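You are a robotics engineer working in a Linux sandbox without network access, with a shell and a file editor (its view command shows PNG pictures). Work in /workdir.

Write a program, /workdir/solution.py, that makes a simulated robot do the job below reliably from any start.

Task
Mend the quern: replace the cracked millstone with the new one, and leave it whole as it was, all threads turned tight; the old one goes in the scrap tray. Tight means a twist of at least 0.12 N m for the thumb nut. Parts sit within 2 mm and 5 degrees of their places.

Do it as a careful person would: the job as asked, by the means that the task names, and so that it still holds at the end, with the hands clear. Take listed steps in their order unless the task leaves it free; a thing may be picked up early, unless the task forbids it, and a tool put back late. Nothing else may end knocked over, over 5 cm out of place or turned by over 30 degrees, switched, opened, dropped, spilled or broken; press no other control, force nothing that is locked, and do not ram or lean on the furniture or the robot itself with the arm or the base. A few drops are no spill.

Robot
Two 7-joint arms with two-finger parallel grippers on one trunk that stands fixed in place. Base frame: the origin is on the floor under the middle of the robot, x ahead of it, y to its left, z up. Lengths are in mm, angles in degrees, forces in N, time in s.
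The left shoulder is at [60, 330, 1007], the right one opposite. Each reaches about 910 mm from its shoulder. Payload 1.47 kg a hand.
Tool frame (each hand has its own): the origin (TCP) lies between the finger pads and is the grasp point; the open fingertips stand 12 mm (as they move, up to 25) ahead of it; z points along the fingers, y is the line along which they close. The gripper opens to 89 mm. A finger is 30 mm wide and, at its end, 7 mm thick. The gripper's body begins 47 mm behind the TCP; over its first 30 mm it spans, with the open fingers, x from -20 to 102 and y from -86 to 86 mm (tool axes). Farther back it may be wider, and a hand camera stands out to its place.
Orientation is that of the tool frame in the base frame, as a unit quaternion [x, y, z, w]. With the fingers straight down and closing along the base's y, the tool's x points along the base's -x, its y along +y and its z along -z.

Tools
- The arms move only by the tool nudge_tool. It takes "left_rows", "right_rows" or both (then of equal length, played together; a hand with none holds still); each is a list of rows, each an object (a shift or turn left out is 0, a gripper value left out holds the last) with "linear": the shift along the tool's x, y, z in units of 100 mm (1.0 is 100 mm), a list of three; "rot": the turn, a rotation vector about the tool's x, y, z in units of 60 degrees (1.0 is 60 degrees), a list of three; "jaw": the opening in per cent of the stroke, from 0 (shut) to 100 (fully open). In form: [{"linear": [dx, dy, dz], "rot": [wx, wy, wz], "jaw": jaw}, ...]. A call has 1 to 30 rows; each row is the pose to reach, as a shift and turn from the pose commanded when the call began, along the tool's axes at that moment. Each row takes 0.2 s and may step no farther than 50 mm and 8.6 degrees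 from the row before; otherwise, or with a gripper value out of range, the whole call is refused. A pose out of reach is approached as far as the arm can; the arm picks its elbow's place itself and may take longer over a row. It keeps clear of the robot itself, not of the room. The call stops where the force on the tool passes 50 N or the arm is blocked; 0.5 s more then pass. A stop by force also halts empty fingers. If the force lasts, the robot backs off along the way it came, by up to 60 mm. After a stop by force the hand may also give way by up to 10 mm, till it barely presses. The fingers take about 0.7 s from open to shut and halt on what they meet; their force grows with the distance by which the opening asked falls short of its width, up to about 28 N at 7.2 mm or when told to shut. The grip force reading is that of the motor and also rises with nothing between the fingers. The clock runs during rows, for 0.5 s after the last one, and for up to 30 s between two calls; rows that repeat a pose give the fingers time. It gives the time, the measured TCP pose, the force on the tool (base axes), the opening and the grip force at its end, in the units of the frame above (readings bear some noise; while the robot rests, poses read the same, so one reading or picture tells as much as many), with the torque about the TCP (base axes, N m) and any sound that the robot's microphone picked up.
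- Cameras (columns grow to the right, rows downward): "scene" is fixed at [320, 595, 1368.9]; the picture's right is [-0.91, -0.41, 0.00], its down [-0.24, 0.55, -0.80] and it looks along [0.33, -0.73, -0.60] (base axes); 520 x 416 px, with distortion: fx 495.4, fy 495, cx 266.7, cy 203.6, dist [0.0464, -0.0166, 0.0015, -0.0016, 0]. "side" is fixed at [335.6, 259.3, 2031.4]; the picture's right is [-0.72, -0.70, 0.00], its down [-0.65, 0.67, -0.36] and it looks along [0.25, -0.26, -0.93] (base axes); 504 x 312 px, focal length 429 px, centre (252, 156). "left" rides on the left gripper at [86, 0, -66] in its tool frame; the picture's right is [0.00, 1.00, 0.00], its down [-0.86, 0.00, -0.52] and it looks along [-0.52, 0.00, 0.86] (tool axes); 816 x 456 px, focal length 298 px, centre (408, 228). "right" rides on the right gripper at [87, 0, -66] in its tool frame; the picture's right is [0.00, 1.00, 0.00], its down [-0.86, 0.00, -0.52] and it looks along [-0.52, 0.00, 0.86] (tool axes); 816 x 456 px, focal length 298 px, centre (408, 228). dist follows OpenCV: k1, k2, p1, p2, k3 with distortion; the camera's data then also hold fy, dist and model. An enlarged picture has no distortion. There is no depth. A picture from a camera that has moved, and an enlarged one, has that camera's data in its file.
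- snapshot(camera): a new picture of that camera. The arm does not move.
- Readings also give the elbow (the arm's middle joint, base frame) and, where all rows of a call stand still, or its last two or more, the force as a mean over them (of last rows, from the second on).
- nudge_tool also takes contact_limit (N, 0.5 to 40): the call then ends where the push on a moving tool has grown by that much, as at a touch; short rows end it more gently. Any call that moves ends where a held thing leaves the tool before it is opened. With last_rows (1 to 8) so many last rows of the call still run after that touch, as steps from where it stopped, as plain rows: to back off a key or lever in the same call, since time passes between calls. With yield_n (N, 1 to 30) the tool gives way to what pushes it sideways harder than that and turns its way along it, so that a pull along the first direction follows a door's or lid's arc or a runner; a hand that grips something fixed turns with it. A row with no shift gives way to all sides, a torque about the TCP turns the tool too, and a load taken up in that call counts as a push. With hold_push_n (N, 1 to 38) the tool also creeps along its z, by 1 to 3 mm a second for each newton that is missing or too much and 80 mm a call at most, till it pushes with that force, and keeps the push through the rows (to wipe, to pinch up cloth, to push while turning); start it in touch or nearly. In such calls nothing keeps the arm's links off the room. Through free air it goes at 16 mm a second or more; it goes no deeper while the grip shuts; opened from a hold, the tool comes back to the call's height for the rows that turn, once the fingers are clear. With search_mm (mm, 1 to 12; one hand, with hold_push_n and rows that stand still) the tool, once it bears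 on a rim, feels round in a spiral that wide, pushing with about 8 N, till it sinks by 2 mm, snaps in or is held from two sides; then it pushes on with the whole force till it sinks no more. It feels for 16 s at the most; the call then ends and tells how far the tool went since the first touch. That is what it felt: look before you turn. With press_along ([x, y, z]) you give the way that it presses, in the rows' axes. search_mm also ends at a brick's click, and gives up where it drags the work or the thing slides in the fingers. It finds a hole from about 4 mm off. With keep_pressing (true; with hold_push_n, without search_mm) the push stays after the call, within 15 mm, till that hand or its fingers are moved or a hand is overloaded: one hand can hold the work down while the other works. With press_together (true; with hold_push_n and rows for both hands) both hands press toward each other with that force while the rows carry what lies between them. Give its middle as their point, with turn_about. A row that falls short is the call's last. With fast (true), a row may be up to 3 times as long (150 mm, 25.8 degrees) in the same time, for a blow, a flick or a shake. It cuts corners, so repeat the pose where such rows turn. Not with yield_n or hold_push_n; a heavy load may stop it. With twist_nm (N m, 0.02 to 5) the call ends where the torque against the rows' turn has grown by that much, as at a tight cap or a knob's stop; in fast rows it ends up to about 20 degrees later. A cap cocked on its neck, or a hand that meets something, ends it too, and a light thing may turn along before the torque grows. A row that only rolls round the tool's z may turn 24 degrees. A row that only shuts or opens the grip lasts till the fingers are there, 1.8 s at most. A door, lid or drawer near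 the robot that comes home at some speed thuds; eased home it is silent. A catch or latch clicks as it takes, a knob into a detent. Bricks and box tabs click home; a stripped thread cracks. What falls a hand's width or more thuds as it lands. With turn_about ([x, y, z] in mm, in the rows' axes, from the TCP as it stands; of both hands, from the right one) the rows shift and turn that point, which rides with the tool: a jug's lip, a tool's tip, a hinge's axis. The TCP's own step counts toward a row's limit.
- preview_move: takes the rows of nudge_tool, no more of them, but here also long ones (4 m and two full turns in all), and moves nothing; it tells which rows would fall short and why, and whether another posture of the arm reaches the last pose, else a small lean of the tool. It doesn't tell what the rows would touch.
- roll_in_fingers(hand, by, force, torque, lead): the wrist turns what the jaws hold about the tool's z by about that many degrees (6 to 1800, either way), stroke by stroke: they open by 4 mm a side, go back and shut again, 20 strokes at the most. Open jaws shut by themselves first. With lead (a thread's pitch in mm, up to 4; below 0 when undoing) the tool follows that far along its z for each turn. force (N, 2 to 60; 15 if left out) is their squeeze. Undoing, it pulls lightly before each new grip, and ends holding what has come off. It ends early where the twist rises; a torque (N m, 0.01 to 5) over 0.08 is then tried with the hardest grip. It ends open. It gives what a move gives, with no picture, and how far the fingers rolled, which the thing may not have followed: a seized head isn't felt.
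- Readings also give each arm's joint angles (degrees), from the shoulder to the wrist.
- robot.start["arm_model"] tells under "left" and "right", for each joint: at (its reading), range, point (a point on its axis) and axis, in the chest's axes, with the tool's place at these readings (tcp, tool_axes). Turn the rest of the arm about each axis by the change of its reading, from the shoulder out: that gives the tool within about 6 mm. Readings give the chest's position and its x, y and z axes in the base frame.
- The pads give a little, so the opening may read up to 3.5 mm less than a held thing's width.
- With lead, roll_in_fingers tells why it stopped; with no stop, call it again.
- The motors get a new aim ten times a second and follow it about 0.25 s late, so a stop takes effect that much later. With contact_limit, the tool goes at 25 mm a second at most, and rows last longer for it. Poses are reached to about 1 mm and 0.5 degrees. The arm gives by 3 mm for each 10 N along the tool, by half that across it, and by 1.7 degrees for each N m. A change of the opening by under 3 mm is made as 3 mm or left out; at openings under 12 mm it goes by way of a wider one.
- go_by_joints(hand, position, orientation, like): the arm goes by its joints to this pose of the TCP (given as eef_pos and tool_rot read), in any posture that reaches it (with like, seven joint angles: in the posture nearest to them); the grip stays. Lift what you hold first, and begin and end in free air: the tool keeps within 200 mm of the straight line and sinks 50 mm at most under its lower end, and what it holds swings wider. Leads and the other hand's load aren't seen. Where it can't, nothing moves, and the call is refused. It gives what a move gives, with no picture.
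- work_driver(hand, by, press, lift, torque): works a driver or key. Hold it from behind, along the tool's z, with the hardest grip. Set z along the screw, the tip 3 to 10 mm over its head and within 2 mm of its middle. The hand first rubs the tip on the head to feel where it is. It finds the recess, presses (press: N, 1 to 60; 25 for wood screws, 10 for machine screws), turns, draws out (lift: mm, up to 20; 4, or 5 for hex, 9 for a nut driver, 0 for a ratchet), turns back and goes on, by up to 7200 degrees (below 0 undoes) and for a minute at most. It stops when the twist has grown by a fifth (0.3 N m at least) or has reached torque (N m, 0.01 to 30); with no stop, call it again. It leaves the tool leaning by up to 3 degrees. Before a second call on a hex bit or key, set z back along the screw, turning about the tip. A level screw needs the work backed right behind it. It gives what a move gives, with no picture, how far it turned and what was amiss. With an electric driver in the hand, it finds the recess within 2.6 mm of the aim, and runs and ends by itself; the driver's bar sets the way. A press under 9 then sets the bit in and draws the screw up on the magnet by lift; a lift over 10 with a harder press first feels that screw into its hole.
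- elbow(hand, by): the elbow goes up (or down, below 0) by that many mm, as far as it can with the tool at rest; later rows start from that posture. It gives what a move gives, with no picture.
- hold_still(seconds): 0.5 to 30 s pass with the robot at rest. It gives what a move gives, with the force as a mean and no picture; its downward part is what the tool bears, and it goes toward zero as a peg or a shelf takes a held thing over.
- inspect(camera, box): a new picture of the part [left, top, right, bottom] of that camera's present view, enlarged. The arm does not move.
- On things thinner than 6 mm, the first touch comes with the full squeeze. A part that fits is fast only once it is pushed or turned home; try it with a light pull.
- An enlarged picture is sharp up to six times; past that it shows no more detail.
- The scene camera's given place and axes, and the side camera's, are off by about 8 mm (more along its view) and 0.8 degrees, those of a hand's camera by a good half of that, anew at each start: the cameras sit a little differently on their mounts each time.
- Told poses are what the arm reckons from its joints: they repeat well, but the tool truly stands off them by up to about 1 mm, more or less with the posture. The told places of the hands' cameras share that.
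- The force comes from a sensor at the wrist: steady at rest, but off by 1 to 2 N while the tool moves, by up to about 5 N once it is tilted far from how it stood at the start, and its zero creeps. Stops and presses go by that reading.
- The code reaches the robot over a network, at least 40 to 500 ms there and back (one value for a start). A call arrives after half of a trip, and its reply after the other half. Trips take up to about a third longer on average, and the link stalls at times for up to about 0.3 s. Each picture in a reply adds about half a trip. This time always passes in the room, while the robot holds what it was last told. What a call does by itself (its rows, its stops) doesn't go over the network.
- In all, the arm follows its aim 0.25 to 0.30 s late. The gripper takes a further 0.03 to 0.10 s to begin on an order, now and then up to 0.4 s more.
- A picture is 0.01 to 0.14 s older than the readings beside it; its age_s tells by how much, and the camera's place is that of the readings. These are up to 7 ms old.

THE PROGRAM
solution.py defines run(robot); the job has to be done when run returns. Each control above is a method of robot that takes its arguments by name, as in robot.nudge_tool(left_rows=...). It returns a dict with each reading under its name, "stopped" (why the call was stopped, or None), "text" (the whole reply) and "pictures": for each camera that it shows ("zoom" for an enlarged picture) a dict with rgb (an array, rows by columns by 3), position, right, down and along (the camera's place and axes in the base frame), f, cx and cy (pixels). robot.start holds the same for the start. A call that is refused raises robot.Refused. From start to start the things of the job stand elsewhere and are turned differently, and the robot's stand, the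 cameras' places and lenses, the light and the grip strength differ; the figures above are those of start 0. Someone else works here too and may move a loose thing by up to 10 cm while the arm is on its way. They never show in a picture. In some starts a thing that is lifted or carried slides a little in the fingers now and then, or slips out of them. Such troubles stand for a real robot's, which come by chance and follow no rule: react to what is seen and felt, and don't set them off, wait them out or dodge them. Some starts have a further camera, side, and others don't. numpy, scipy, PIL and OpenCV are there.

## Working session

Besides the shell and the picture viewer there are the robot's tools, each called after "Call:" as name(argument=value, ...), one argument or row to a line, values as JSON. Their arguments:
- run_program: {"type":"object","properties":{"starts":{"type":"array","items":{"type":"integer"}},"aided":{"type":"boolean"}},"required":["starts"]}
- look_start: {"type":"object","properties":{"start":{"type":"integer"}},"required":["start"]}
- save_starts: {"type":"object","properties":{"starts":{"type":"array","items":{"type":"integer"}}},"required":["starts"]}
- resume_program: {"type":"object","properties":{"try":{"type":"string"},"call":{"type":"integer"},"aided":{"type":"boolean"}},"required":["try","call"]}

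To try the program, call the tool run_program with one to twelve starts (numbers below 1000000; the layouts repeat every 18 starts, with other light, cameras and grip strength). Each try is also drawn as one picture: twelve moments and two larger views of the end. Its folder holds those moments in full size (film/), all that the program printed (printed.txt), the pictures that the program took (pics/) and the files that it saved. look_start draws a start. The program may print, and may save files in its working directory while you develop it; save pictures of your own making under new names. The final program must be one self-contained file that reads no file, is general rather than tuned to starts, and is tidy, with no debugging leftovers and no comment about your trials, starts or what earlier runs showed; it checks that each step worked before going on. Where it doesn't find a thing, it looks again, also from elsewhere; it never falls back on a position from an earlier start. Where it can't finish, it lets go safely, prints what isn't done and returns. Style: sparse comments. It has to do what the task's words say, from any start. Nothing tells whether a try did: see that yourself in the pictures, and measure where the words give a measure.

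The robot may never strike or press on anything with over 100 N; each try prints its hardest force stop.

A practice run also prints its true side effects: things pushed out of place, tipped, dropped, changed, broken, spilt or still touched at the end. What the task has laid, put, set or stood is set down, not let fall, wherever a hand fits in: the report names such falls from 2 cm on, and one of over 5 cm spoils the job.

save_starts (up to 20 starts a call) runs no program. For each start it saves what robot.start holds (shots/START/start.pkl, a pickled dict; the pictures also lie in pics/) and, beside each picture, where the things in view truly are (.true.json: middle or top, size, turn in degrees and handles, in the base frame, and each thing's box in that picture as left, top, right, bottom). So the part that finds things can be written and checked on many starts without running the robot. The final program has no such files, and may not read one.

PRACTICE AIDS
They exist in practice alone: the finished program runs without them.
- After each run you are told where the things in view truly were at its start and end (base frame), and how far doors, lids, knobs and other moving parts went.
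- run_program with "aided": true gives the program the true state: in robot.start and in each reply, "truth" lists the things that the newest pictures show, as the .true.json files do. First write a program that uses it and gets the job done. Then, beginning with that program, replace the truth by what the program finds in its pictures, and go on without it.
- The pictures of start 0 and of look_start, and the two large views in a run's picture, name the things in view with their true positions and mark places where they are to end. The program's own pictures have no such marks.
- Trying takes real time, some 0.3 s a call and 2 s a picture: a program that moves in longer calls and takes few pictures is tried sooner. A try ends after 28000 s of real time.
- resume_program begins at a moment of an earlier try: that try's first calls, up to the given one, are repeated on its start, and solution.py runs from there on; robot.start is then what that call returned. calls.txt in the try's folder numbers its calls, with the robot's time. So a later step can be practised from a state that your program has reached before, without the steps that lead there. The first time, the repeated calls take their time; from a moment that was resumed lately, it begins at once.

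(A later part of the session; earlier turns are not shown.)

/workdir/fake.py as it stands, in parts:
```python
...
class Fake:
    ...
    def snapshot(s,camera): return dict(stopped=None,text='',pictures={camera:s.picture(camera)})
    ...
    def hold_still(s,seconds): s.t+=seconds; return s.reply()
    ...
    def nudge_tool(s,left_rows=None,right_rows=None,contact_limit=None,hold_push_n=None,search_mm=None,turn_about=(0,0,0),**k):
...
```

```bash
cd /workdir && cat src/i_job.py
```

```text
# ---------------------------------------------------------------- the job

class Mender(Handler):
    resets_left = 3

    def fetch(self, part, taker, wish=None, hold=True):
        """Gets the part upright into the taker's fingers or, without hold, onto the table."""
        for _ in range(16):
            holder = next((hand for hand in self.hands if hand.part), None)
            if hold and taker.part is part and self.held_well(taker):
                return
            if holder:
                self.put_aside(holder, taker)
            elif part.pose is None:
                self.find(part)
            elif part is self.nut and part in self.on_spindle:
                self.unscrew()
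            elif not hold and tilt_of(part.pose) < 5 and part.pose[2, 3] < self.table.z + 2:
                return
            else:
                self.pick_somehow(part, taker, wish)
        raise Failed(f"the {part.name} can't be got upright")

    def pick_somehow(self, part, taker, wish):
        seated = part in self.on_spindle
        by_crank = part is self.nut and self.crank in self.on_spindle and apart(part.pose, self.quern.pose) < 90
        if by_crank and (abs(apply(inverse(self.crank.pose), part.centre) - (45, 0, -50)) < (30, 26, 50)).all():
            return self.take_off_crank()
        hands = sorted(self.hands, key=lambda hand: (hand.awkward(part.centre), hand is not taker))
        for ready, hand in product([True, False][int(tilt_of(part.pose) > 8):2 - seated], hands):
            if self.pick(hand, part, ready, wish if hand is taker else None):
                return
        if by_crank:
            return self.take_off_crank()
        if part is not self.old and self.in_tray() and apart(part.pose, self.tray.pose) < 80:
            return self.fetch(self.old, taker, hold=False)
        self.place(self.quern if seated else part, None)
        raise Again(f"no hand can get at the {part.name}")

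    def surround_nut(self):
        """Brings the open fingers round the nut; returns how far the nut stands over its seat."""
        if self.approach(self.worker, self.nut, wish=lambda yaw: self.worker.strain(yaw, easy=40)) is None:
            raise Failed("the hand can't get at the thumb nut")
        return self.on_spindle[self.nut][0] - SHOULDER

    def lifts_off(self):
        """Pulls lightly at the nut, and keeps hold of it if it comes."""
        hand = self.worker
        hand.set_jaws(0)
        grip, hand.aim = inverse(hand.pose) @ self.nut.pose, hand.pose
        if hand.opening > 20 and not hand.move([raised(hand.aim, 6)], 0.5, contact_limit=4):
            self.take(hand, self.nut, grip)
            return True
        hand.set_jaws(42)
        return False

    def unscrew(self):
        hand = self.worker
        for _ in range(10):
            left = THREAD_LENGTH - self.surround_nut()
            if left < 0.6 and self.lifts_off():
                return
            grip = inverse(hand.pose) @ self.nut.pose
            hand.roll(-float(np.clip(360 * (left + 0.6) / THREAD_PITCH, 200, 1800)))
            if hand.opening < 33:
                if hand.opening < 20:
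                    raise Again("the fingers lost the thumb nut")
                return self.take(hand, self.nut, grip)
        raise Failed("the thumb nut doesn't come off")

    def take_off_nut(self):
        self.fetch(self.nut, self.worker, hold=False)

    def take_off_crank(self):
        self.fetch(self.crank, self.worker, hold=False)

    def put_in_tray(self, hand):
        def spot():
            return self.tray.pose[:3, 3] + TRAY_FLOOR * UP

        self.fetch(self.old, hand)
        plan = self.plan_rest(hand, [spot()], 0, hand.yaw)
        if not plan:
            self.give_up_grip(hand, "the hand can't get into the scrap tray")
        self.travel(hand, raised(self.resting(hand, *plan, 0), 40))
        self.confirm(hand.look(), self.tray)
        self.set_down(hand, spot(), plan[1], 0)

    def in_tray(self):
        pose = self.old.pose
        return pose is not None and (abs(apply(inverse(self.tray.pose), self.old.centre)) < (42, 37, 36)).all()

    def scrap_old_stone(self):
        hand = min(self.hands, key=lambda hand: hand.awkward(self.tray.centre + 60 * UP))
        self.resets_left -= self.in_tray()    # one that fell in is set down anew, if it can be got at
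        if not self.in_tray() or self.resets_left >= 0:
            self.put_in_tray(hand)
            self.resets_left = 0
        self.go_near(hand, pointing_down(*self.old.centre + 90 * UP, hand.yaw))
        view = hand.look(self.tray.centre, 100)
        self.confirm(view, self.tray)
        self.confirm(view, self.old)
        if not self.in_tray():
            raise Again("the cracked stone isn't in the tray")

    def line_up(self, part, yaw):
        """Holds the part over the spindle; returns the tool's pose with the part on its seat."""
        hand = self.worker

        def tool(height):
            return standing(*self.quern.pose[:2, 3], self.table.z + height, yaw) @ inverse(hand.grip)

        for _ in range(3):
            self.travel(hand, tool(SPINDLE_TOP + 11))
            self.confirm_quern(hand)
            if not self.held_well(hand):
                raise Again(f"the {part.name} sits askew in the fingers")
            if apart(hand.pose, tool(0)) < 3 and angle_between(hand.pose, tool(0)) < 5:
                hand.move([tool(SPINDLE_TOP + 4)], 4)
                return tool(part.seat)
        raise Again(f"the {part.name} can't be lined up with the spindle")

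    def slide_on(self, part, yaw):
        """Puts the stone or the crank on its seat at this yaw."""
        hand, yaws = self.worker, yaw + np.arange(0, 360, part.period)
        self.fetch(part, hand, lambda grasp: min(map(hand.strain, yaws + grasp - yaw_of(part.pose))))
        lag = yaw_of(pointing_down(0, 0, 0, 0) @ hand.grip)
        home = self.line_up(part, min(yaws, key=lambda yaw: hand.strain(yaw - lag)))
        hand.feel(raised(home, -2), 5, step=2)
        near = home[2, 3] + (10 if part is self.new else 2)    # a stone that binds settles once it is let go
        for _ in range(3):
            if hand.pose[2, 3] > near:
                hand.press([{}] * 3, 9, search_mm=3)
        if hand.pose[2, 3] > near + 2:
            self.give_up_grip(hand, f"the {part.name} doesn't go on")
        self.release(hand)

    def look_down_at(self, part):
        hand = self.worker
        self.travel(hand, pointing_down(*self.quern.pose[:2, 3], self.table.z + part.seat + 70, hand.yaw), Hand.OPEN)
        self.confirm(self.confirm_quern(hand), part)

    def mount(self, part, yaw):
        hand = self.worker
        if part not in self.on_spindle:
            self.slide_on(part, yaw)
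        for attempt in range(3):
            self.look_down_at(part)
            if part not in self.on_spindle or self.on_spindle[part][0] > part.seat + 2.5:
                self.fetch(part, hand, hold=False)
                raise Again(f"the {part.name} wasn't down on its seat")
            error = wrap(yaw - yaw_of(part.pose), part.period)
            if abs(error) < 2.2 or attempt == 2 or not self.pick(hand, part):
                return
            self.measure_grip(hand.look(apply(hand.pose @ hand.grip, part.middle), part.radius + 20))
            error = wrap(yaw - yaw_of(hand.pose @ hand.grip), part.period)
            hand.move([hand.aim @ hand.grip @ turn(z=error) @ inverse(hand.grip)])
            self.release(hand)

    def fit_new_stone(self):
        self.mount(self.new, self.crank_yaw)

    def fit_crank(self):
        if self.crank not in self.on_spindle and not self.worker.part:
            self.fit_new_stone()
        self.mount(self.crank, self.crank_yaw + wrap(self.on_spindle[self.new][1] - self.crank_yaw, 60))

    def start_nut(self):
        hand = self.worker
        self.fetch(self.nut, hand)
        if self.crank not in self.on_spindle:    # it was in the way of a fallen nut
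            self.fit_crank()
            self.fetch(self.nut, hand)
        home = self.line_up(self.nut, hand.sign * hand.MID_YAW + 120 + yaw_of(pointing_down(0, 0, 0, 0) @ hand.grip))
        hand.feel(raised(home, 3), 3, step=1)
        if hand.pose[2, 3] > home[2, 3] + 8.8:
            hand.press([{}] * 3, 6, search_mm=3)
        if hand.pose[2, 3] > home[2, 3] + 9.5:
            self.give_up_grip(hand, "the thumb nut doesn't find its thread")
        rows = [{"rot": (-hand.grip[:3, 2] * k * 8 / 60).tolist()} for k in range(1, 16)]
        for _ in range(2):
            hand.press(rows, 4, turn_about=hand.grip[:3, 3].tolist())
        self.release(hand)

    def screw_on_nut(self):
        if self.nut not in self.on_spindle:
            self.start_nut()
        tight, before = False, np.inf
        for _ in range(8):
            gap = self.surround_nut()
            if tight and gap < 1.2:
                return
            if gap > 2.5 and (tight or gap > before - 0.7):
                self.unscrew()
                raise Again("the thumb nut doesn't run down its thread")
            tight, before = "torque asked" in self.worker.roll(1800, torque=NUT_TORQUE), gap
        raise Failed("the thumb nut doesn't get tight")

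    def carry_out(self, step, part):
        for _ in range(10):
            try:
                lost = [] if part.pose is not None or any(hand.part for hand in self.hands) else [part]
                if lost or self.quern.pose is None or self.tray.pose is None:
                    self.find(*lost)
                self.choose_worker(self.quern.pose, part.pose)
                return step()
            except (Again, self.robot.Refused) as reason:
                print(f"Trying again: {reason}.")
                if isinstance(reason, Blocked):
                    self.place(self.tray, None)    # has the whole table charted anew
        raise Failed("too many things went wrong")

    def clear_off(self):
        for hand in sorted(self.hands, key=lambda hand: not hand.part):
            with suppress(Again, Failed, self.robot.Refused):
                if hand.part:
                    self.put_aside(hand, hand)
            try:
                if hand.part:
                    hand.feel(raised(hand.aim, self.table.z - hand.aim[2, 3]), 4, step=4)
                    self.release(hand)
                self.cross(hand, pointing_down(400, hand.sign * 330, self.table.z + 320, hand.sign * 30))
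            except (Again, self.robot.Refused) as reason:
                print(f"The {hand.side} hand isn't clear: {reason}.")


def run(robot):
    mender = Mender(robot)
    steps = [("take off the thumb nut", mender.take_off_nut, mender.nut),
             ("take off the crank", mender.take_off_crank, mender.crank),
             ("put the cracked stone in the scrap tray", mender.scrap_old_stone, mender.old),
             ("fit the new stone", mender.fit_new_stone, mender.new),
             ("fit the crank", mender.fit_crank, mender.crank),
             ("screw the thumb nut tight", mender.screw_on_nut, mender.nut),
             ("see that the cracked stone is still in the tray", mender.scrap_old_stone, mender.old)]
    try:
        mender.get_bearings()
        mender.carry_out(lambda: None, mender.new)
        while steps:
            mender.carry_out(*steps[0][1:])
            print(f"Done: {steps.pop(0)[0]}.")
    except Exception as reason:
        print(f"Stopped: {reason}. Not done: {'; '.join(step[0] for step in steps)}.")
    mender.clear_off()
```

```bash
cd /workdir && cat src/f_hand.py; grep -n "#7[3-7] \|#8[3-6] \|#11[3-6] " runs/018_start18/log.txt | cut -c1-260
```

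```text
# ---------------------------------------------------------------- one arm with its hand and camera

class Hand:
    OPEN = 88.7
    MID_YAW = 140    # the last joint turns about 175 degrees to either side of this
    PLAIN_POSTURE = [-18, 14, 0, 92, 0, 74, -120]

    def __init__(self, robot, side):
        self.robot, self.side, self.sign = robot, side, 1 if side == "left" else -1
        self.shoulder = np.add(robot.start["chest position"], robot.start["arm_model"][side]["point"][0])
        self.read(robot.start)
        self.aim = self.pose
        picture = robot.start["pictures"][side]
        self.f, self.picture_size = picture["f"], np.array(picture["rgb"].shape[1::-1])
        self.camera, self.mount = inverse(self.pose) @ camera_pose(picture), np.eye(4)
        self.table_tint = np.zeros(3)
        self.part, self.grip, self.width, self.sure = None, None, 0.0, False
        self.fell_short = False

    def read(self, reply):
        self.pose = shift(*reply[self.side + "_eef_pos"])
        self.pose[:3, :3] = Rotation.from_quat(reply[self.side + "_tool_rot"]).as_matrix()
        self.opening = reply[self.side + "_gripper_width"]
        self.joints = reply[self.side + "_joint angles"]
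        wrist = self.sign * (self.MID_YAW + self.joints[6])
        self.yaw = wrist + wrap(yaw_of(self.pose) - wrist)

    def act(self, control, **arguments):
        """Runs a control and makes sure that what was held still is; returns why it stopped."""
        reply = control(**arguments)
        self.read(reply)
        stop, self.fell_short = reply["stopped"] or "", "out of reach" in reply["text"]
        if self.part and "left the tool" in stop:
            self.read(self.robot.hold_still(seconds=1.0))
        if self.part and self.opening < self.width - 9:
            part, self.part, self.aim = self.part, None, self.pose
            part.last_seen = self.pose[:3, 3]
            raise Again(f"the {part.name} slipped out of the fingers")
        return stop

    def nudge(self, rows, **options):
        return self.act(self.robot.nudge_tool, **{self.side + "_rows": rows}, **options)

    def unwound(self, yaw, last=None):
        """The yaw as the wrist's last joint has to reach it."""
        near = self.yaw if last is None else last
        near = near if abs(wrap(yaw - near)) < 12 else self.sign * self.MID_YAW
        return near + wrap(yaw - near)

    def strain(self, yaw, easy=125):
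        yaw = self.unwound(yaw)
        return max(abs(yaw - self.sign * self.MID_YAW) - easy, 0) / 3 + abs(yaw - self.yaw) / 90

    def awkward(self, point):
        """Above -10, the arm is near its full stretch at this point."""
        return max(self.overreach(pointing_down(*point, 0)), -10)

    def twisted(self):
        """Whether the shoulder or the wrist is wound out of the arm's plane, toward the end of its range."""
        x, y = (self.pose[:3, 3] - self.shoulder)[:2]
        swing = self.joints[0] - np.degrees(np.arctan2(-self.sign * y, x))
        return abs(swing) > 55 or abs(self.joints[4]) > 60 or self.joints[5] < 10

    def untwist(self, goal):
        orientation = Rotation.from_matrix(goal[:3, :3]).as_quat().tolist()
        with suppress(self.robot.Refused):
            self.act(self.robot.go_by_joints, hand=self.side, position=goal[:3, 3].tolist(),
                     orientation=orientation, like=self.PLAIN_POSTURE)
        self.aim = self.pose

    def overreach(self, pose):
        gap = pose[:3, 3] - 247 * pose[:3, 2] - self.shoulder
        return np.hypot(*gap[:2]) - 70 - np.sqrt(max(635 ** 2 - gap[2] ** 2, 0))

    def pulled_in(self, pose, limit=-15.0):
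        return shift(*unit((self.shoulder - pose[:3, 3])[:2]) * max(self.overreach(pose) - limit, 0)) @ pose

    def route(self, poses, step, swing=8.0):
        """Steps through the poses, turning the way round that the wrist allows."""
        def state(pose, last):
            yaw = self.unwound(yaw_of(pose), last)
            return np.r_[pose[:3, 3], yaw, rotation_vector(turn(z=-yaw) @ pose @ turn(y=180))]

        states = [state(self.aim, self.yaw)]
        for pose in poses:
            change = state(pose, states[-1][3]) - states[-1]
            angle = abs(change[3]) + 1.6 * np.linalg.norm(change[4:])
            count = int(max(np.linalg.norm(change[:3]) / step, angle / swing)) + 1
            states += [states[-1] + change * (k + 1) / count for k in range(count)]
        return [standing(*s[:4]) @ turn(*s[4:]) @ turn(y=180) for s in states[1:]]

    def rows(self, poses):
        rows, last = [], np.zeros(3)
        for pose in poses:
            change = inverse(self.aim) @ pose
            rot = rotation_vector(change)
            last = min(rot, rot - 360 * unit(rot), key=lambda option: np.linalg.norm(option - last))
            rows.append({"linear": (change[:3, 3] / 100).tolist(), "rot": (last / 60).tolist()})
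        return rows

    def reaches(self, pose):
        rows = self.rows(self.route([raised(pose, 60), pose], 100, 25))
        return "fall short" not in self.robot.preview_move(**{self.side + "_rows": rows[-30:]})["text"]

    def move(self, poses, step=30.0, opening=None, **options):
        """Goes through the poses; returns whether a touch ended the move."""
        route, retries = self.route(poses, step), 2
        while route:
            count = 30 if max(angle_between(self.aim, pose) for pose in route[:30]) < 150 else 18
            leg, route = route[:count], route[count:]
            rows = self.rows(leg + leg[-1:] * (not route and len(leg) < 30))
            if opening is not None:
                rows = [dict(row, jaw=min(100 * opening / self.OPEN, 100)) for row in rows]
            stop = self.nudge(rows, **options)
            goal, error = leg[-1], inverse(leg[-1]) @ self.pose
            if "as much as was asked" in stop:
                way = unit(goal[:3, 3] - self.aim[:3, 3])
                self.aim = shift(*way * (way @ (self.pose - goal)[:3, 3])) @ goal
                return True
            if not stop and np.linalg.norm(error[:3, 3]) < 2.5 and angle_between(goal, self.pose) < 2:
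                # Each move lands a little off at random, so the readings only trim the reckoned aim.
                self.aim = goal @ shift(*error[:3, 3] / 4) @ turn(*rotation_vector(error) / 4)
                continue
            self.aim, self.sure = self.pose, self.sure and not (stop or self.fell_short)
            if stop and (self.part or "left the tool" not in stop):
                raise Blocked(f"the {self.side} hand was stopped on its way")
            if self.fell_short:
                raise OutOfReach(f"the {self.side} arm fell short")
            gaps = [np.linalg.norm((pose - self.pose)[:3, 3]) + angle_between(pose, self.pose) for pose in leg]
            route, retries = self.route(leg[np.argmin(gaps):] * (retries > 0) + route, step), retries - 1
        return False

    def feel(self, goal, force, step=1.5):
        """Goes gently to the goal; returns how far before it something was in the way."""
        for _ in range(4):
            before = self.pose[2, 3]
            if not self.move([goal], step, contact_limit=force):
                return 0.0
            if abs(before - self.pose[2, 3]) < 1.5:
                break
        return abs(self.pose[2, 3] - goal[2, 3])

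    def press(self, rows, force, **options):
        stop = self.nudge(rows, hold_push_n=force, **options)
        self.aim = self.pose
        return stop

    def set_jaws(self, opening):
        self.nudge([{"jaw": min(100 * opening / self.OPEN, 100)}])

    def roll(self, by, **options):
        stop = self.act(self.robot.roll_in_fingers, hand=self.side, by=by, force=30,
                        lead=float(np.sign(by)) * THREAD_PITCH, **options)
        self.aim = self.pose
        return stop

    def look(self, point=None, radius=0.0):
        """A picture, enlarged to this radius about the point if there is one."""
        if point is None:
            return View(self.robot.snapshot(camera=self.side)["pictures"][self.side], self)
        local, size = apply(inverse(self.pose @ self.camera @ self.mount), point), self.picture_size
        half = np.clip(self.f * radius / max(local[2], 1) / size[1], 0.09, 0.5) * size
        centre = np.clip(size / 2 + self.f * local[:2] / max(local[2], 1), half, size - half)
        box = np.r_[centre - half, centre + half].tolist()
        return View(self.robot.inspect(camera=self.side, box=box)["pictures"]["zoom"], self)


192: 372.7 #73       move(right, [(602.5 -41.9 880.9 y-102.1 t180.0)], 3, None, contact_limit=5) -> False at (602.4 -42.3 880.9 y-102.0 t179.9) w41.6 F[0, -1, 1] j[14, 34, 18, 87, -11, 62, -43] 
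193: 372.7 #73      feel(right, (602.5 -41.9 880.9 y-102.1 t180.0), 5, step=3) -> 0.00 at (602.4 -42.3 880.9 y-102.0 t179.9) w41.6 F[0, -1, 1] j[14, 34, 18, 87, -11, 62, -43] 
194: 372.7 #73      approach -> 28 
195: 372.7 #73     surround_nut -> 8.08 
196: 372.7 #73    lifts_off()
197: 374.0 #74     set_jaws(right, 0) -> None at (602.0 -41.8 880.9 y-102.0 t180.0) w27.2 F[-1, 0, 0] j[14, 34, 18, 87, -11, 62, -43] 
198: 375.8 #75        stop: stopped in row 6 (right hand): the force on the tool changed by as much as was asked; the commanded pose now l
199: 375.8 #75     move(right, [(602.0 -41.8 886.9 y-102.0 t180.0)], 0.50, None, contact_limit=4) -> True at (602.3 -41.9 881.3 y-102.0 t179.9) w27.2 F[0, 0, 0] j[14, 34, 18, 87, -11, 62, -43] 
200: 376.9 #76     set_jaws(right, 42) -> None at (602.2 -41.8 881.0 y-102.0 t179.9) w42.4 F[-1, 0, 0] j[14, 34, 18, 87, -11, 62, -43] 
201: 376.9 #76     lifts_off -> False 
202: 411.8 #77        roll_in_fingers fingers rolled: -200.0
203: 411.8 #77    roll(right, -200.00) ->  at (602.0 -42.2 882.4 y-77.9 t179.7) w40.7 F[0, 0, 1] j[11, 34, 22, 87, -14, 62, -66] 
204: 411.8 #77    surround_nut()
205: 411.8 #77     approach(right, thumb nut, wish=<lambda>)
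218: 420.4 #83       move(right, [(602.7 -41.8 880.9 y-100.4 t180.0)], 3, None, contact_limit=5) -> False at (603.2 -42.2 880.7 y-100.6 t179.5) w40.7 F[1, 0, 1] j[14, 33, 18, 87, -11, 61, -45] 
219: 420.4 #83      feel(right, (602.7 -41.8 880.9 y-100.4 t180.0), 5, step=3) -> 0.00 at (603.2 -42.2 880.7 y-100.6 t179.5) w40.7 F[1, 0, 1] j[14, 33, 18, 87, -11, 61, -45] 
220: 420.4 #83      approach -> 27 
221: 420.4 #83     surround_nut -> 8.07 
222: 420.4 #83    lifts_off()
223: 421.4 #84     set_jaws(right, 0) -> None at (602.0 -41.7 881.3 y-100.4 t179.6) w27.6 F[-2, 0, 2] j[14, 33, 18, 87, -11, 61, -45] 
224: 423.4 #85        stop: stopped in row 7 (right hand): the force on the tool changed by as much as was asked; the commanded pose now l
225: 423.4 #85     move(right, [(602.0 -41.7 887.3 y-100.4 t179.6)], 0.50, None, contact_limit=4) -> True at (602.0 -41.7 881.3 y-100.4 t179.6) w27.6 F[-1, 0, 0] j[14, 33, 18, 87, -11, 61, -45] 
226: 424.5 #86     set_jaws(right, 42) -> None at (602.5 -41.8 881.8 y-100.4 t179.6) w42.4 F[0, 0, 0] j[14, 33, 18, 87, -11, 61, -45] 
227: 424.5 #86     lifts_off -> False 
296: 572.6 #113      move(right, [(602.5 -41.7 880.6 y-107.0 t180.0)], 3, None, contact_limit=5) -> False at (602.6 -42.0 880.4 y-106.8 t179.7) w41.6 F[0, 0, 0] j[15, 34, 17, 86, -11, 62, -39] 
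297: 572.6 #113     feel(right, (602.5 -41.7 880.6 y-107.0 t180.0), 5, step=3) -> 0.00 at (602.6 -42.0 880.4 y-106.8 t179.7) w41.6 F[0, 0, 0] j[15, 34, 17, 86, -11, 62, -39] 
298: 572.6 #113     approach -> 28 
299: 572.6 #113    surround_nut -> 7.84 
300: 572.6 #113   lifts_off()
301: 573.6 #114    set_jaws(right, 0) -> None at (602.5 -41.5 881.1 y-106.8 t179.8) w27.2 F[-1, 0, 1] j[15, 34, 17, 86, -11, 62, -39] 
302: 577.1 #115    move(right, [(602.5 -41.5 887.1 y-106.8 t179.8)], 0.50, None, contact_limit=4) -> False at (602.4 -41.9 886.3 y-106.8 t179.8) w27.2 F[0, 0, 0] j[15, 33, 17, 86, -11, 62, -39] 
303: 577.1 #115    lifts_off -> True 
304: 577.1 #115  put_aside(right, right)
305: 577.1 #115   free_spots(thumb nut, [right], toppled=False) -> array(150, 3)  
306: 577.1 #116   plan_rest(right, array(150, 3), 0.30, -106.83) -> [[565.0, -170.0, 740.0], -146.83]  
307: 577.1 #116   set_down(right, [565.0, -170.0, 740.0], -146.83, 0.30)
308: 577.1 #116    travel(right, (565.1 -169.9 788.3 y-146.8 t179.7))
```

```bash
cd /workdir && sed -n 175,232p runs/018_start18/log.txt | cut -c1-330; for f in runs/01[4-8]_*/log.txt; do echo $f $(grep -o "lifts_off -> [A-Za-z]*\|surround_nut -> [-0-9.]*\|roll(right, -[0-9.]*) -> [a-z ]*\|roll(left, -[0-9.]*) -> [a-z ]*" $f | sed 's/surround_nut -> //; s/lifts_off -> /L:/; s/roll([a-z]*, /R/; s/) -> / /; s/  *at $//' | head -30 | tr '\n' '|'); done
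```

```text
 309.7 #66     surround_nut -> 6.36 
 362.5 #67        roll_in_fingers fingers rolled: -645.0
 362.5 #67    roll(right, -644.78) ->  at (601.7 -41.7 881.8 y-6.7 t179.6) w41.6 F[0, 0, 0] j[3, 37, 34, 86, -22, 64, -132] 
 362.5 #67    surround_nut()
 362.5 #67     approach(right, thumb nut, wish=<lambda>)
 362.5 #68      plan_grasp(right, thumb nut, True, <lambda>) -> [(602.6 -41.7 879.1 y-102.1 t180.0), 28]  
 362.5 #68      travel(right, (602.6 -41.7 919.1 y-102.1 t180.0), 42)
 363.8 #69       move(right, [(601.7 -41.7 906.1 y-6.7 t179.6)], 30.00, None) -> False at (601.5 -41.4 906.2 y-6.7 t179.6) w41.6 F[0, 0, 1] j[3, 36, 35, 84, -21, 68, -133] 
 367.8 #70       move(right, [(602.6 -41.7 919.1 y-102.1 t180.0) of 16], 37, 42) -> False at (603.0 -41.6 918.7 y-101.8 t179.8) w41.6 F[0, -1, 0] j[14, 32, 18, 83, -10, 67, -44] 
 367.8 #71      look(right, [602.5, -41.9, 825.0], 72) -> view23  
 367.8 #71      confirm(view23, quern)
 367.8 #71       match [view23] (602.5 -42.3 739.9 y-122.4 t0.1) 0.73
 367.8 #71       confirm -> None (602.5 -42.3 740.0 y-122.4 t0.0) T[@368 [602.0, -42.0, 794.0] foot 740.0 y-123.0 t0]
 367.8 #71      confirm(view23, thumb nut)
 367.8 #71       match [view23] (602.5 -42.0 847.1 y-85.4 t0.1) 0.87
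 367.8 #71       confirm -> None (602.5 -42.0 847.1 y-85.4 t0.1) T[@368 [602.0, -42.0, 859.0] foot 847.0 y65.0 t0]
 369.3 #72      move(right, [(602.5 -41.9 919.0 y-102.1 t180.0)], 30.00, 42) -> False at (603.0 -41.6 918.6 y-101.7 t179.7) w41.6 F[0, -1, 0] j[14, 32, 18, 83, -10, 67, -44] 
 372.7 #73       move(right, [(602.5 -41.9 880.9 y-102.1 t180.0)], 3, None, contact_limit=5) -> False at (602.4 -42.3 880.9 y-102.0 t179.9) w41.6 F[0, -1, 1] j[14, 34, 18, 87, -11, 62, -43] 
 372.7 #73      feel(right, (602.5 -41.9 880.9 y-102.1 t180.0), 5, step=3) -> 0.00 at (602.4 -42.3 880.9 y-102.0 t179.9) w41.6 F[0, -1, 1] j[14, 34, 18, 87, -11, 62, -43] 
 372.7 #73      approach -> 28 
 372.7 #73     surround_nut -> 8.08 
 372.7 #73    lifts_off()
 374.0 #74     set_jaws(right, 0) -> None at (602.0 -41.8 880.9 y-102.0 t180.0) w27.2 F[-1, 0, 0] j[14, 34, 18, 87, -11, 62, -43] 
 375.8 #75        stop: stopped in row 6 (right hand): the force on the tool changed by as much as was asked; the commanded pose now l
 375.8 #75     move(right, [(602.0 -41.8 886.9 y-102.0 t180.0)], 0.50, None, contact_limit=4) -> True at (602.3 -41.9 881.3 y-102.0 t179.9) w27.2 F[0, 0, 0] j[14, 34, 18, 87, -11, 62, -43] 
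 376.9 #76     set_jaws(right, 42) -> None at (602.2 -41.8 881.0 y-102.0 t179.9) w42.4 F[-1, 0, 0] j[14, 34, 18, 87, -11, 62, -43] 
 376.9 #76     lifts_off -> False 
 411.8 #77        roll_in_fingers fingers rolled: -200.0
 411.8 #77    roll(right, -200.00) ->  at (602.0 -42.2 882.4 y-77.9 t179.7) w40.7 F[0, 0, 1] j[11, 34, 22, 87, -14, 62, -66] 
 411.8 #77    surround_nut()
 411.8 #77     approach(right, thumb nut, wish=<lambda>)
 411.8 #78      plan_grasp(right, thumb nut, True, <lambda>) -> [(602.5 -41.9 880.9 y-100.4 t180.0), 27]  
 411.8 #78      travel(right, (602.5 -41.9 920.9 y-100.4 t180.0), 41)
 413.0 #79       move(right, [(602.0 -42.2 905.0 y-77.9 t179.7)], 30.00, None) -> False at (602.3 -42.6 904.8 y-77.9 t179.6) w40.7 F[0, 0, 1] j[11, 32, 22, 85, -13, 65, -66] 
 415.1 #80       move(right, [(602.5 -41.9 920.9 y-100.4 t180.0) of 6], 37, 41) -> False at (602.4 -41.8 920.7 y-100.4 t179.7) w40.7 F[0, -1, 0] j[14, 32, 18, 83, -11, 67, -45] 
 415.1 #81      look(right, [602.5, -42.3, 825.0], 72) -> view24  
 415.1 #81      confirm(view24, quern)
 415.1 #81       match [view24] (602.8 -42.1 739.9 y-122.4 t0.1) 0.74
 415.1 #81       confirm -> None (602.8 -42.1 740.0 y-122.4 t0.0) T[@415 [602.0, -42.0, 794.0] foot 740.0 y-123.0 t0]
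 415.1 #81      confirm(view24, thumb nut)
 415.1 #81       match [view24] (602.7 -41.8 847.1 y-79.6 t0.2) 0.86
 415.1 #81       confirm -> None (602.7 -41.8 847.1 y-79.6 t0.2) T[@415 [602.0, -42.0, 859.0] foot 847.0 y-110.0 t0]
 416.7 #82      move(right, [(602.7 -41.8 920.9 y-100.4 t180.0)], 30.00, 41) -> False at (602.4 -41.8 920.8 y-100.4 t179.7) w40.7 F[0, -1, 0] j[14, 32, 18, 83, -11, 67, -45] 
 420.4 #83       move(right, [(602.7 -41.8 880.9 y-100.4 t180.0)], 3, None, contact_limit=5) -> False at (603.2 -42.2 880.7 y-100.6 t179.5) w40.7 F[1, 0, 1] j[14, 33, 18, 87, -11, 61, -45] 
 420.4 #83      feel(right, (602.7 -41.8 880.9 y-100.4 t180.0), 5, step=3) -> 0.00 at (603.2 -42.2 880.7 y-100.6 t179.5) w40.7 F[1, 0, 1] j[14, 33, 18, 87, -11, 61, -45] 
 420.4 #83      approach -> 27 
 420.4 #83     surround_nut -> 8.07 
 420.4 #83    lifts_off()
 421.4 #84     set_jaws(right, 0) -> None at (602.0 -41.7 881.3 y-100.4 t179.6) w27.6 F[-2, 0, 2] j[14, 33, 18, 87, -11, 61, -45] 
 423.4 #85        stop: stopped in row 7 (right hand): the force on the tool changed by as much as was asked; the commanded pose now l
 423.4 #85     move(right, [(602.0 -41.7 887.3 y-100.4 t179.6)], 0.50, None, contact_limit=4) -> True at (602.0 -41.7 881.3 y-100.4 t179.6) w27.6 F[-1, 0, 0] j[14, 33, 18, 87, -11, 61, -45] 
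 424.5 #86     set_jaws(right, 42) -> None at (602.5 -41.8 881.8 y-100.4 t179.6) w42.4 F[0, 0, 0] j[14, 33, 18, 87, -11, 61, -45] 
 424.5 #86     lifts_off -> False 
 455.6 #87        roll_in_fingers fingers rolled: -200.0
 455.6 #87    roll(right, -200.00) ->  at (602.0 -42.6 882.4 y-82.3 t179.7) w41.6 F[0, 0, 1] j[12, 34, 21, 87, -13, 62, -62] 
 455.6 #87    surround_nut()
 455.6 #87     approach(right, thumb nut, wish=<lambda>)
 455.6 #88      plan_grasp(right, thumb nut, True, <lambda>) -> [(602.7 -41.8 880.9 y-109.6 t180.0), 28]  
runs/014_start201/log.txt 0.37|R-1800|3.49|R-1800|6.21|R-1800 it has come off its thread and is still held|6.89|3.06|0.11|
runs/014_start203/log.txt 0.61|R-1800|3.39|R-1800|6.31|R-1800|8.17|R-1800 it has come off its thread and is still held|7.01|3.40|0.48|
runs/014_start205/log.txt 0.37|R-1800|3.22|R-1800|6.29|R-1800 it has come off its thread and is still held|6.96|3.23|0.37|
runs/014_start206/log.txt 0.35|R-1800|3.42|R-1800|6.70|R-1800 it turns too hard|8.07|R-1800|8.04|R-1800|8.06|R-1800|8.09|R-1800|7.93|R-1800|
runs/014_start207/log.txt 0.72|R-1800|3.67|R-1800|6.58|R-1800 it has come off its thread and is still held|6.96|3.17|0.57|
runs/014_start209/log.txt 0.47|R-1800|3.47|R-1800|6.53|R-1800 it has come off its thread and is still held|6.99|3.15|0.16|
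runs/014_start214/log.txt 0.95|R-1800|3.72|R-1800|6.01|R-1800 it has come off its thread and is still held|6.79|3.31|0.10|
runs/014_start216/log.txt 0.60|R-1800|3.64|R-1800|6.66|R-1800|8.19|R-1800|8.33|R-1800 it turns too hard|8.31|R-1800 it has come off its thread and is still held|7.10|3.67|0.73|
runs/016_start217/log.txt 0.34|R-1800.00|4.37|R-1218.68|6.42|R-628.50 it has come off its thread and is still held|
runs/016_start218/log.txt 0.13|R-1800.00|3.08|R-1589.29|5.87|R-787.40|7.77|L:True|6.83|3.27|0.29|
runs/016_start220/log.txt 0.59|R-1800.00|3.42|R-1492.13|6.28|R-668.76 it has come off its thread and is still held|7.00|3.28|0.35|
runs/016_start222/log.txt 0.50|R-1800.00|3.66|R-1423.74|6.11|R-716.00 it has come off its thread and is still held|6.78|2.80|-0.05|
runs/016_start224/log.txt 0.50|R-1800.00|3.77|R-1389.81|6.40|R-633.80|8.24|L:True|7.02|3.23|0.25|
runs/016_start226/log.txt 0.79|R-1800.00|3.10|R-1585.13|5.89|R-780.46 it has come off its thread and is still held|7.16|3.57|0.82|
runs/016_start228/log.txt 0.48|R-1800.00|3.07|R-1592.06|6.18|R-696.40 it has come off its thread and is still held|6.84|3.32|0.46|
runs/016_start234/log.txt 0.59|R-1800.00|3.17|R-1565.19|6.43|R-624.25 it has come off its thread and is still held|7.08|3.44|0.44|
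runs/017_start217/log.txt
runs/018_start18/log.txt 0.59|R-1800.00|3.50|R-1469.77|6.36|R-644.78|8.08|L:False|R-200.00|8.07|L:False|R-200.00|7.85|L:False|R-216.81|7.81|L:False|R-227.30|7.84|L:True|7.00|3.31|0.71|
runs/018_start19/log.txt 0.75|R-1800.00|3.41|R-1493.57|6.31|R-660.01|8.34|L:True|7.08|3.63|0.42|
runs/018_start20/log.txt 0.45|R-1800.00|3.31|R-1523.91|6.25|R-676.47|8.03|L:False|R-200.00|7.92|L:False|R-200.00|8.02|L:False|R-200.00 it has come off its thread and is still held|6.71|3.36|0.32|
runs/018_start24/log.txt 0.76|R-1800.00|3.35|R-1510.95|6.29|R-665.12 it has come off its thread and is still held|6.63|2.82|0.28|
runs/018_start26/log.txt 0.71|R-1800.00|3.63|R-1430.69|6.33|R-653.82 it has come off its thread and is still held|6.89|3.22|0.23|
runs/018_start31/log.txt 0.34|R-1800.00|3.33|R-1519.19|6.66|R-558.74|8.40|L:True|
runs/018_start34/log.txt 0.79|R-1800.00|3.73|R-1403.40|6.37|R-643.01|7.81|L:True|6.80|3.09|0.07|
runs/018_start50/log.txt 0.22|R-1800.00|3.40|R-1498.15|6.51|R-601.95|7.93|L:True|6.80|3.26|0.36|
```

```bash
cd /workdir && cat src/h_handle.py; grep -n "THREAD\|SHOULDER\|SPINDLE" src/[a-e]*
```

```text
# ---------------------------------------------------------------- picking up and setting down

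def righting(axis, yaw, pitch):
    """The pitch at which to set down a part that was gripped at this yaw and pitch, and a cost for what is left."""
    along, across, up = axis @ turn(z=yaw)[:3, :3]
    lean = np.degrees(np.arctan2(along, up))
    if abs(across) > 0.25:
        return pitch, 80
    for goals, slack, cost in (([0], 32, 0), ([-90, 90] if abs(lean) > 110 else [], 8, 20)):
        for goal in goals:
            wanted = pitch + wrap(goal - lean)
            release = np.clip(wanted, -28, 60)
            if abs(wanted - release) <= slack:
                return release, cost + abs(wanted - release) / 5
    return pitch, 45


class Handler(Bench):

    def grasp_at(self, hand, part, heights, tool):
        """Centres the tool on the part: (how far it had to rise, its pose, the width), or None if there is no room."""
        local = apply(inverse(tool) @ part.pose, part.shape.edges[:, 0])
        between = local[(abs(local[:, 0]) < 16) & (local[:, 2] < 9), 1]
        width = round(np.ptp(between))
        if width > 76 or hand.overreach(tool) > 30:
            return None
        tool = tool @ shift(y=(between.min() + between.max()) / 2, z=9 - fingertip(width))
        points = np.vstack([hand_points(width), hand_points(width + 14)])
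        lift = max(1.5 - self.table.clearance(heights, apply(tool, points)), 0)
        return (lift, raised(tool, lift), width) if lift < 8.5 else None

    def grasps(self, hand, part, ready, wish):
        """Ways to grip the part and their costs. Ready ones take it upright, by its axis; others are to right it."""
        axis, keyed = part.pose[:3, 2], ready and part is self.crank
        first = yaw_of(part.pose) if abs(axis[2]) > 0.98 else np.degrees(np.arctan2(axis[1], axis[0]))
        centres, pitches = (part.grips[:1], [0]) if ready else (part.grips, [0, -15, -28, 20, 40, 55])
        if part is self.nut and axis[2] < -0.8:
            centres = [part.middle]
        for centre, offset, pitch in product(centres, range(0, 360, 15), pitches):
            yaw = first + offset
            cost, liked = hand.strain(yaw) + abs(pitch) / 15 + keyed * abs(wrap(offset)) / 12, 0
            if not ready:
                release, left = righting(axis, yaw, pitch)
                cost, liked = cost + left + 12 * ((centre is part.grips[0]) != (axis[2] > 0.8)), 5 * (release > 30)
            elif wish:
                cost += wish(yaw)
            if not (keyed and abs(wrap(offset, 180)) > 15):
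                tool = pointing_down(*apply(part.pose, centre), yaw, pitch)
                for slide in (0, 4, -4, 8, -8):
                    yield cost + abs(slide - liked), tool @ shift(x=slide)

    def plan_grasp(self, hand, part, ready, wish):
        self.get_ready(hand)
        refused = []
        for clutter in [None] if ready else [None, self.table.sloping_clutter(part.centre)]:
            heights, plans = self.table.heights(self.known(part), 2.5, clutter), []
            for cost, tool in self.grasps(hand, part, ready, wish):
                plan = self.grasp_at(hand, part, heights, tool)
                if plan:
                    lift, tool, width = plan
                    cost += sum(25 * (apart(tool, bad) < 7 and angle_between(tool, bad) < 20) for bad in self.botched)
                    plans.append((cost + lift, tool, width))
            for _, tool, width in sorted(plans, key=lambda plan: plan[0]):
                if not any(np.allclose(tool[:3, :3], other) for other in refused):
                    if hand.reaches(tool):
                        return tool, width
                    refused.append(tool[:3, :3])
        return None

    def botch(self, tool, part, reason):
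        """Notes a grip that failed, so that the next try begins with a new look and takes another."""
        self.botched.append(tool)
        self.place(self.quern if part in self.on_spindle else part, None)
        raise Again(reason)

    def approach(self, hand, part, ready=True, wish=None):
        """Brings the open fingers round the part; returns its width, or None if the hand can't get there."""
        seated = part in self.on_spindle
        for _ in range(4):
            plan = self.plan_grasp(hand, part, ready, wish)
            if not plan:
                return None
            (tool, width), before = plan, part.pose
            self.travel(hand, raised(tool, 40), width + 14)
            self.confirm(self.confirm_quern(hand) if seated else hand.look(part.centre, part.radius + 38), part)
            if apart(before, part.pose) < 3 and (part is not self.crank or angle_between(before, part.pose) < 4):
                tool = shift(*(part.pose - before)[:3, 3]) @ tool
                break
        else:
            raise Again(f"the {part.name} doesn't lie still")
        hand.move([raised(tool, hand.aim[2, 3] - tool[2, 3])], opening=width + 14)
        if hand.feel(tool, 5, step=3) > 2.5:
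            hand.move([raised(hand.aim, 40)])
            self.botch(tool, part, f"the fingers met something on their way to the {part.name}")
        return width

    def pick(self, hand, part, ready=True, wish=None):
        width = self.approach(hand, part, ready, wish)
        if width is None:
            return False
        hand.set_jaws(0)
        if hand.opening < 8 or (ready and abs(hand.opening - width) > 5):
            hand.set_jaws(width + 14)
            self.botch(hand.pose, part, f"the fingers missed the {part.name}")
        self.take(hand, part, inverse(hand.pose) @ part.pose)
        return True

    def take(self, hand, part, grip):
        if part is self.crank and self.crank_yaw is None:
            self.crank_yaw = yaw_of(part.pose)
        hand.part, hand.grip, hand.width, hand.sure = part, grip, hand.opening, True
        self.place(part, None)
        self.on_spindle.pop(part, None)

    def resting(self, hand, spot, yaw, pitch):
        """The tool's pose with the held part on the spot, or just over it if the fingers touch down first."""
        tool = pointing_down(0, 0, 0, yaw, pitch)
        corners = apply(tool @ hand.grip, hand.part.corners)
        low, high = corners.min(0), corners.max(0)
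        bottom = np.clip(apply(tool, hand_points(hand.width))[:, 2].min(), low[2] - 12, low[2])
        return shift(*spot - np.r_[(low + high)[:2] / 2, bottom]) @ tool

    def plan_rest(self, hand, spots, pitch, liked_yaw):
        self.make_way(hand)
        heights, refused = self.table.heights(self.known(), margin=6), []
        points = np.vstack([hand_points(hand.width), hand_points(hand.width + 14)])
        yaws = sorted(liked_yaw + np.arange(-180, 180, 20),
                      key=lambda yaw: abs(yaw - liked_yaw) / 20 + hand.strain(yaw))
        for spot in spots:
            for yaw in yaws:
                tool = self.resting(hand, spot, yaw, pitch)
                body = apply(tool, points)
                body[:, 2] -= 4 * (body[:, 2] > spot[2] + 20)
                if hand.overreach(tool) < 0 and self.table.clearance(heights, body) > -0.5 and refused.count(yaw) < 2:
                    if hand.reaches(tool):
                        return spot, yaw
                    refused.append(yaw)
        return None

    def free_spots(self, part, takers, toppled):
        """Bare places for the part within these hands' reach: roomy, well inside the edge and near the quern."""
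        table, size = self.table, np.ptp(part.corners, axis=0).max() / 2
        heights = table.heights(self.known()) - table.z
        room = table.distance(table.bare & (heights < 1))
        near = self.worker.pose if self.quern.pose is None else self.quern.pose
        cost = (np.linalg.norm(table.cells[..., :2] - near[:2, 3], axis=2)
                - 2 * np.minimum(room, size + 45) - 1.5 * np.minimum(table.distance(table.top), 110)
                - 1.5 * np.minimum(table.distance(table.clutter < 50), 160))
        if toppled:    # the hand will have to lean over it, and a new place gives new ways to grip it
            cost -= 2 * np.minimum(table.distance(heights < 50), 130)
            cost += 150 * (np.linalg.norm((table.cells - part.last_seen)[..., :2], axis=2) < 40)
        good = room > size + 20
        for hand in self.hands:
            far = np.linalg.norm((table.cells - hand.shoulder)[..., :2], axis=2)
            cost += 150 * (far < 675)    # leaves room where both hands reach, to pass things on
            if hand in takers:
                good &= far < 675
                cost += np.maximum(far - 580, 0)
        spots = table.cells[::6, ::6][good[::6, ::6]] + table.z * UP
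        return spots[np.argsort(table.at(cost, spots))][:150]

    def set_down(self, hand, spot, yaw, pitch):
        part = hand.part
        self.travel(hand, raised(self.resting(hand, spot, yaw, pitch), 14))
        self.measure_grip(hand.look(apply(hand.pose @ hand.grip, part.middle), part.radius + 20))
        drop = self.resting(hand, spot, yaw, pitch)[2, 3] - hand.aim[2, 3]
        early = hand.feel(raised(hand.aim, drop - 10), 2.5) - 10
        if early > (5 if hand.sure else 20):
            self.find()
            raise Again(f"something lies where the {part.name} was to go")
        self.release(hand)

    def put_aside(self, hand, taker):
        """Sets the held part on a bare spot that the taker can reach, as upright as the wrist can turn it."""
        part, held = hand.part, pointing_down(0, 0, 0, 0) @ hand.grip
        pitch_now = np.degrees(np.arcsin(-(turn(z=-hand.yaw) @ hand.aim)[0, 2]))
        axis = (turn(y=pitch_now) @ held)[:3, 2]
        best, cost = righting(axis, 0, pitch_now)
        liked = hand.sign * 50 if cost > 40 else hand.sign * 130 if best > 20 else hand.yaw
        for _ in range(2):
            spots = self.free_spots(part, {hand, taker}, toppled=cost > 15)
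            for pitch in (best, 0.85 * best, 0.7 * best, pitch_now):
                plan = self.plan_rest(hand, spots, pitch, liked)
                if plan:
                    self.set_down(hand, *plan, pitch)
                    if not hand.sure or part.pose[2, 3] != self.table.z:
                        self.place(part, None)
                        hand.move([raised(hand.aim, 70)], 15)
                        self.examine(part, part.last_seen)
                    return
            self.find()
        raise Failed(f"there is no room to set the {part.name} down")

    def give_up_grip(self, hand, reason):
        hand.sure = False
        raise Again(reason)

    def held_well(self, hand):
        return hand.sure and hand.grip[2, 2] < -0.985 and np.hypot(*hand.grip[:2, 3]) < 12


src/c_parts.py:3:BED_TOP, STONE_TOP, SHOULDER, SPINDLE_TOP, NUT_TOP = 66.0, 90.0, 99.0, 109.0, 123.0
src/c_parts.py:5:THREAD_PITCH, THREAD_LENGTH, NUT_TORQUE = 1.25, 8.0, 0.2
src/c_parts.py:11:    shape.solid(ROUND, [(29, 46), (29, BED_TOP)]).solid(SMALL, [(5, BED_TOP), (5, SHOULDER)])
src/c_parts.py:12:    return shape.solid(SMALL, [(4, SHOULDER), (4, SPINDLE_TOP - 1), (3, SPINDLE_TOP)])
src/c_parts.py:40:WHOLE_QUERN = nut_shape(crank_shape(stone_shape(base_shape(Shape()), BED_TOP), STONE_TOP), SHOULDER)
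```

```bash
cd /workdir && sed -n 70,78p runs/018_start18/calls.txt | cut -c1-250; cat > /tmp/exp1.py <<'EOF'
import numpy as np
def run(robot):
    def show(tag, r):
        nut = [t for t in (r.get("truth") or []) if "nut" in str(t.get("name", ""))]
        print(tag, r["time_s"], r["right_eef_pos"], "F", r["right_force"], "M", r["right_moment"], "w", r["right_gripper_width"], r["stopped"])
    show("start", robot.start)
    show("shut", robot.nudge_tool(right_rows=[{"jaw": 0}]))
    show("still", robot.hold_still(seconds=1.0))
    for k in range(8):
        show(f"up{k}", robot.nudge_tool(right_rows=[{"linear": [0, 0, -0.005]}] * 4))
    r = robot.snapshot(camera="right")
    print(r.get("truth"))
EOF
cp /tmp/exp1.py solution.py
```

```text
70 367.8 s nudge_tool
71 367.9 s inspect
72 369.3 s nudge_tool
73 372.7 s nudge_tool
74 374.0 s nudge_tool
75 375.8 s nudge_tool
76 376.9 s nudge_tool
77 411.8 s roll_in_fingers
78 412.0 s preview_move
```

Call:
resume_program(
  try="018_start18",
  call=73,
  aided=true,
)

```text
start 18: the program ran to its end; ended at 389 s after 11 calls; force stops 0; side effects: quern nut is still touched; picture: runs/019_start18/film.png
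truly, at the start (base frame, mm): spice quern middle [602.0, -42.0, 794.0], turned -123.0 degrees; new millstone middle [625.0, 224.0, 764.0], turned -32.0 degrees; quern crank middle [590.0, -60.0, 851.0], turned -123.0 degrees; thumb nut middle [602.0, -42.0, 851.0], turned -123.0 degrees; cracked millstone middle [602.0, -42.0, 822.0], turned -123.0 degrees; quern scrap top [669.0, -261.0, 744.0], turned -86.0 degrees; cherry jar middle [590.0, -440.0, 777.0], turned -103.0 degrees; scrap tray middle [669.0, -261.0, 753.0], turned -86.0 degrees
truly, at the end (base frame, mm): spice quern middle [602.0, -42.0, 794.0], turned -123.0 degrees; new millstone middle [625.0, 224.0, 764.0], turned -32.0 degrees; quern crank middle [591.0, -61.0, 851.0], turned -123.0 degrees; thumb nut middle [602.0, -42.0, 863.0], turned 64.0 degrees; cracked millstone middle [602.0, -42.0, 822.0], turned -123.0 degrees; quern scrap top [669.0, -261.0, 744.0], turned -86.0 degrees; scrap tray middle [669.0, -261.0, 753.0], turned -86.0 degrees; quern parts board middle [707.0, 206.0, 744.0], turned -77.0 degrees; quern leaflet middle [949.0, -132.0, 873.0], turned -97.0 degrees; cherry jar middle [590.0, -440.0, 777.0], turned -103.0 degrees
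start 372.7 [602.3, -42.2, 881.2] F [-0.3, -0.7, 0.6] M [0.11, -0.05, 0.0] w 41.6 None
shut 374.0 [601.9, -41.7, 881.2] F [-1.3, -0.1, 0.4] M [0.06, -0.04, -0.02] w 27.2 None
still 375.6 [601.9, -41.7, 881.2] F [-1.5, 0.0, 0.3] M [0.08, -0.03, -0.01] w 27.2 None
up0 377.0 [601.9, -41.7, 881.2] F [-1.6, 0.1, 0.3] M [0.1, -0.03, -0.01] w 27.2 None
up1 379.3 [602.2, -41.7, 881.8] F [-0.7, -0.5, 0.4] M [0.07, -0.09, -0.02] w 27.2 None
up2 380.7 [601.9, -41.8, 882.9] F [-0.1, -0.6, 0.1] M [0.1, -0.01, -0.02] w 27.2 None
up3 382.3 [602.0, -41.7, 883.6] F [0.1, -0.7, -0.1] M [0.12, 0.0, -0.02] w 27.2 None
up4 383.9 [602.0, -41.5, 884.3] F [0.1, -0.5, -0.1] M [0.09, 0.01, -0.01] w 27.2 None
up5 385.4 [602.0, -41.5, 884.3] F [0.0, -0.6, 0.3] M [0.1, 0.0, -0.01] w 27.2 None
up6 386.8 [601.9, -41.7, 884.9] F [-0.1, -0.7, -0.1] M [0.13, -0.02, -0.01] w 27.2 None
up7 388.4 [602.0, -41.7, 885.7] F [0.1, -0.6, -0.1] M [0.1, 0.0, -0.01] w 27.2 None
[{'name': 'spice quern', 'centre': [602.0, -42.0, 794.0], 'size': [136.0, 136.0, 109.0], 'yaw': -123.0, 'tilt': 0, 'foot_top_z': [740.0, 849.0]}, {'name': 'new millstone', 'centre': [625.0, 224.0, 764.0], 'size': [58.0, 58.0, 32.0], 'yaw': -32.0, 'tilt': 0, 'foot_top_z': [748.0, 780.0]}, {'name': 'quern crank', 'centre': [591.0, -61.0, 851.0], 'size': [72.0, 34.0, 43.0], 'yaw': -123.0, 'tilt': 1, 'foot_top_z': [829.0, 873.0]}, {'name': 'thumb nut', 'centre': [602.0, -42.0, 863.0], 'size': [28.0, 28.0, 24.0], 'yaw': 64.0, 'tilt': 0, 'foot_top_z': [851.0, 875.0]}, {'name': 'cracked millstone', 'centre': [602.0, -42.0, 822.0], 'size': [58.0, 58.0, 32.0], 'yaw': -123.0, 'tilt': 0, 'foot_top_z': [806.0, 838.0]}, {'name': 'quern scrap', 'top': [669.0, -261.0, 744.0], 'size': [124.0, 114.0], 'yaw': -86.0}, {'name': 'scrap tray', 'centre': [669.0, -261.0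, 753.0], 'size': [130.0, 120.0, 26.0], 'yaw': -86.0, 'tilt': 0, 'foot_top_z': [740.0, 766.0]}, {'name': 'quern parts board', 'centre': [707.0, 206.0, 744.0], 'size': [200.0, 160.0, 8.0], 'yaw': -77.0, 'tilt': 0, 'foot_top_z': [740.0, 748.0]}, {'name': 'quern leaflet', 'centre': [949.0, -132.0, 873.0], 'size': [420.0, 193.0, 265.0], 'yaw': -97.0, 'tilt': 0, 'foot_top_z': [740.0, 1005.0]}, {'name': 'cherry jar', 'centre': [590.0, -440.0, 777.0], 'size': [56.0, 56.0, 74.0], 'yaw': -103.0, 'tilt': 0, 'foot_top_z': [740.0, 814.0]}]
```

```bash
cd /workdir && cat > /tmp/exp1.py <<'EOF'
import numpy as np
def run(robot):
    def show(tag, r):
        print(tag, r["time_s"], r["right_eef_pos"], "F", r["right_force"], "M", r["right_moment"], "w", r["right_gripper_width"], r["stopped"])
    show("start", robot.start)
    show("shut", robot.nudge_tool(right_rows=[{"jaw": 0}]))
    for k in range(3):
        r = robot.nudge_tool(right_rows=[{"linear": [0, 0, -0.005 * j]} for j in range(1, 13)], contact_limit=4)
        show(f"up{k}", r)
        print(r["text"][:700])
        if not r["stopped"]:
            break
    r = robot.snapshot(camera="right")
    print([t for t in r.get("truth") if "nut" in t["name"]])
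EOF
cp /tmp/exp1.py solution.py
```

```text
(no output)
```

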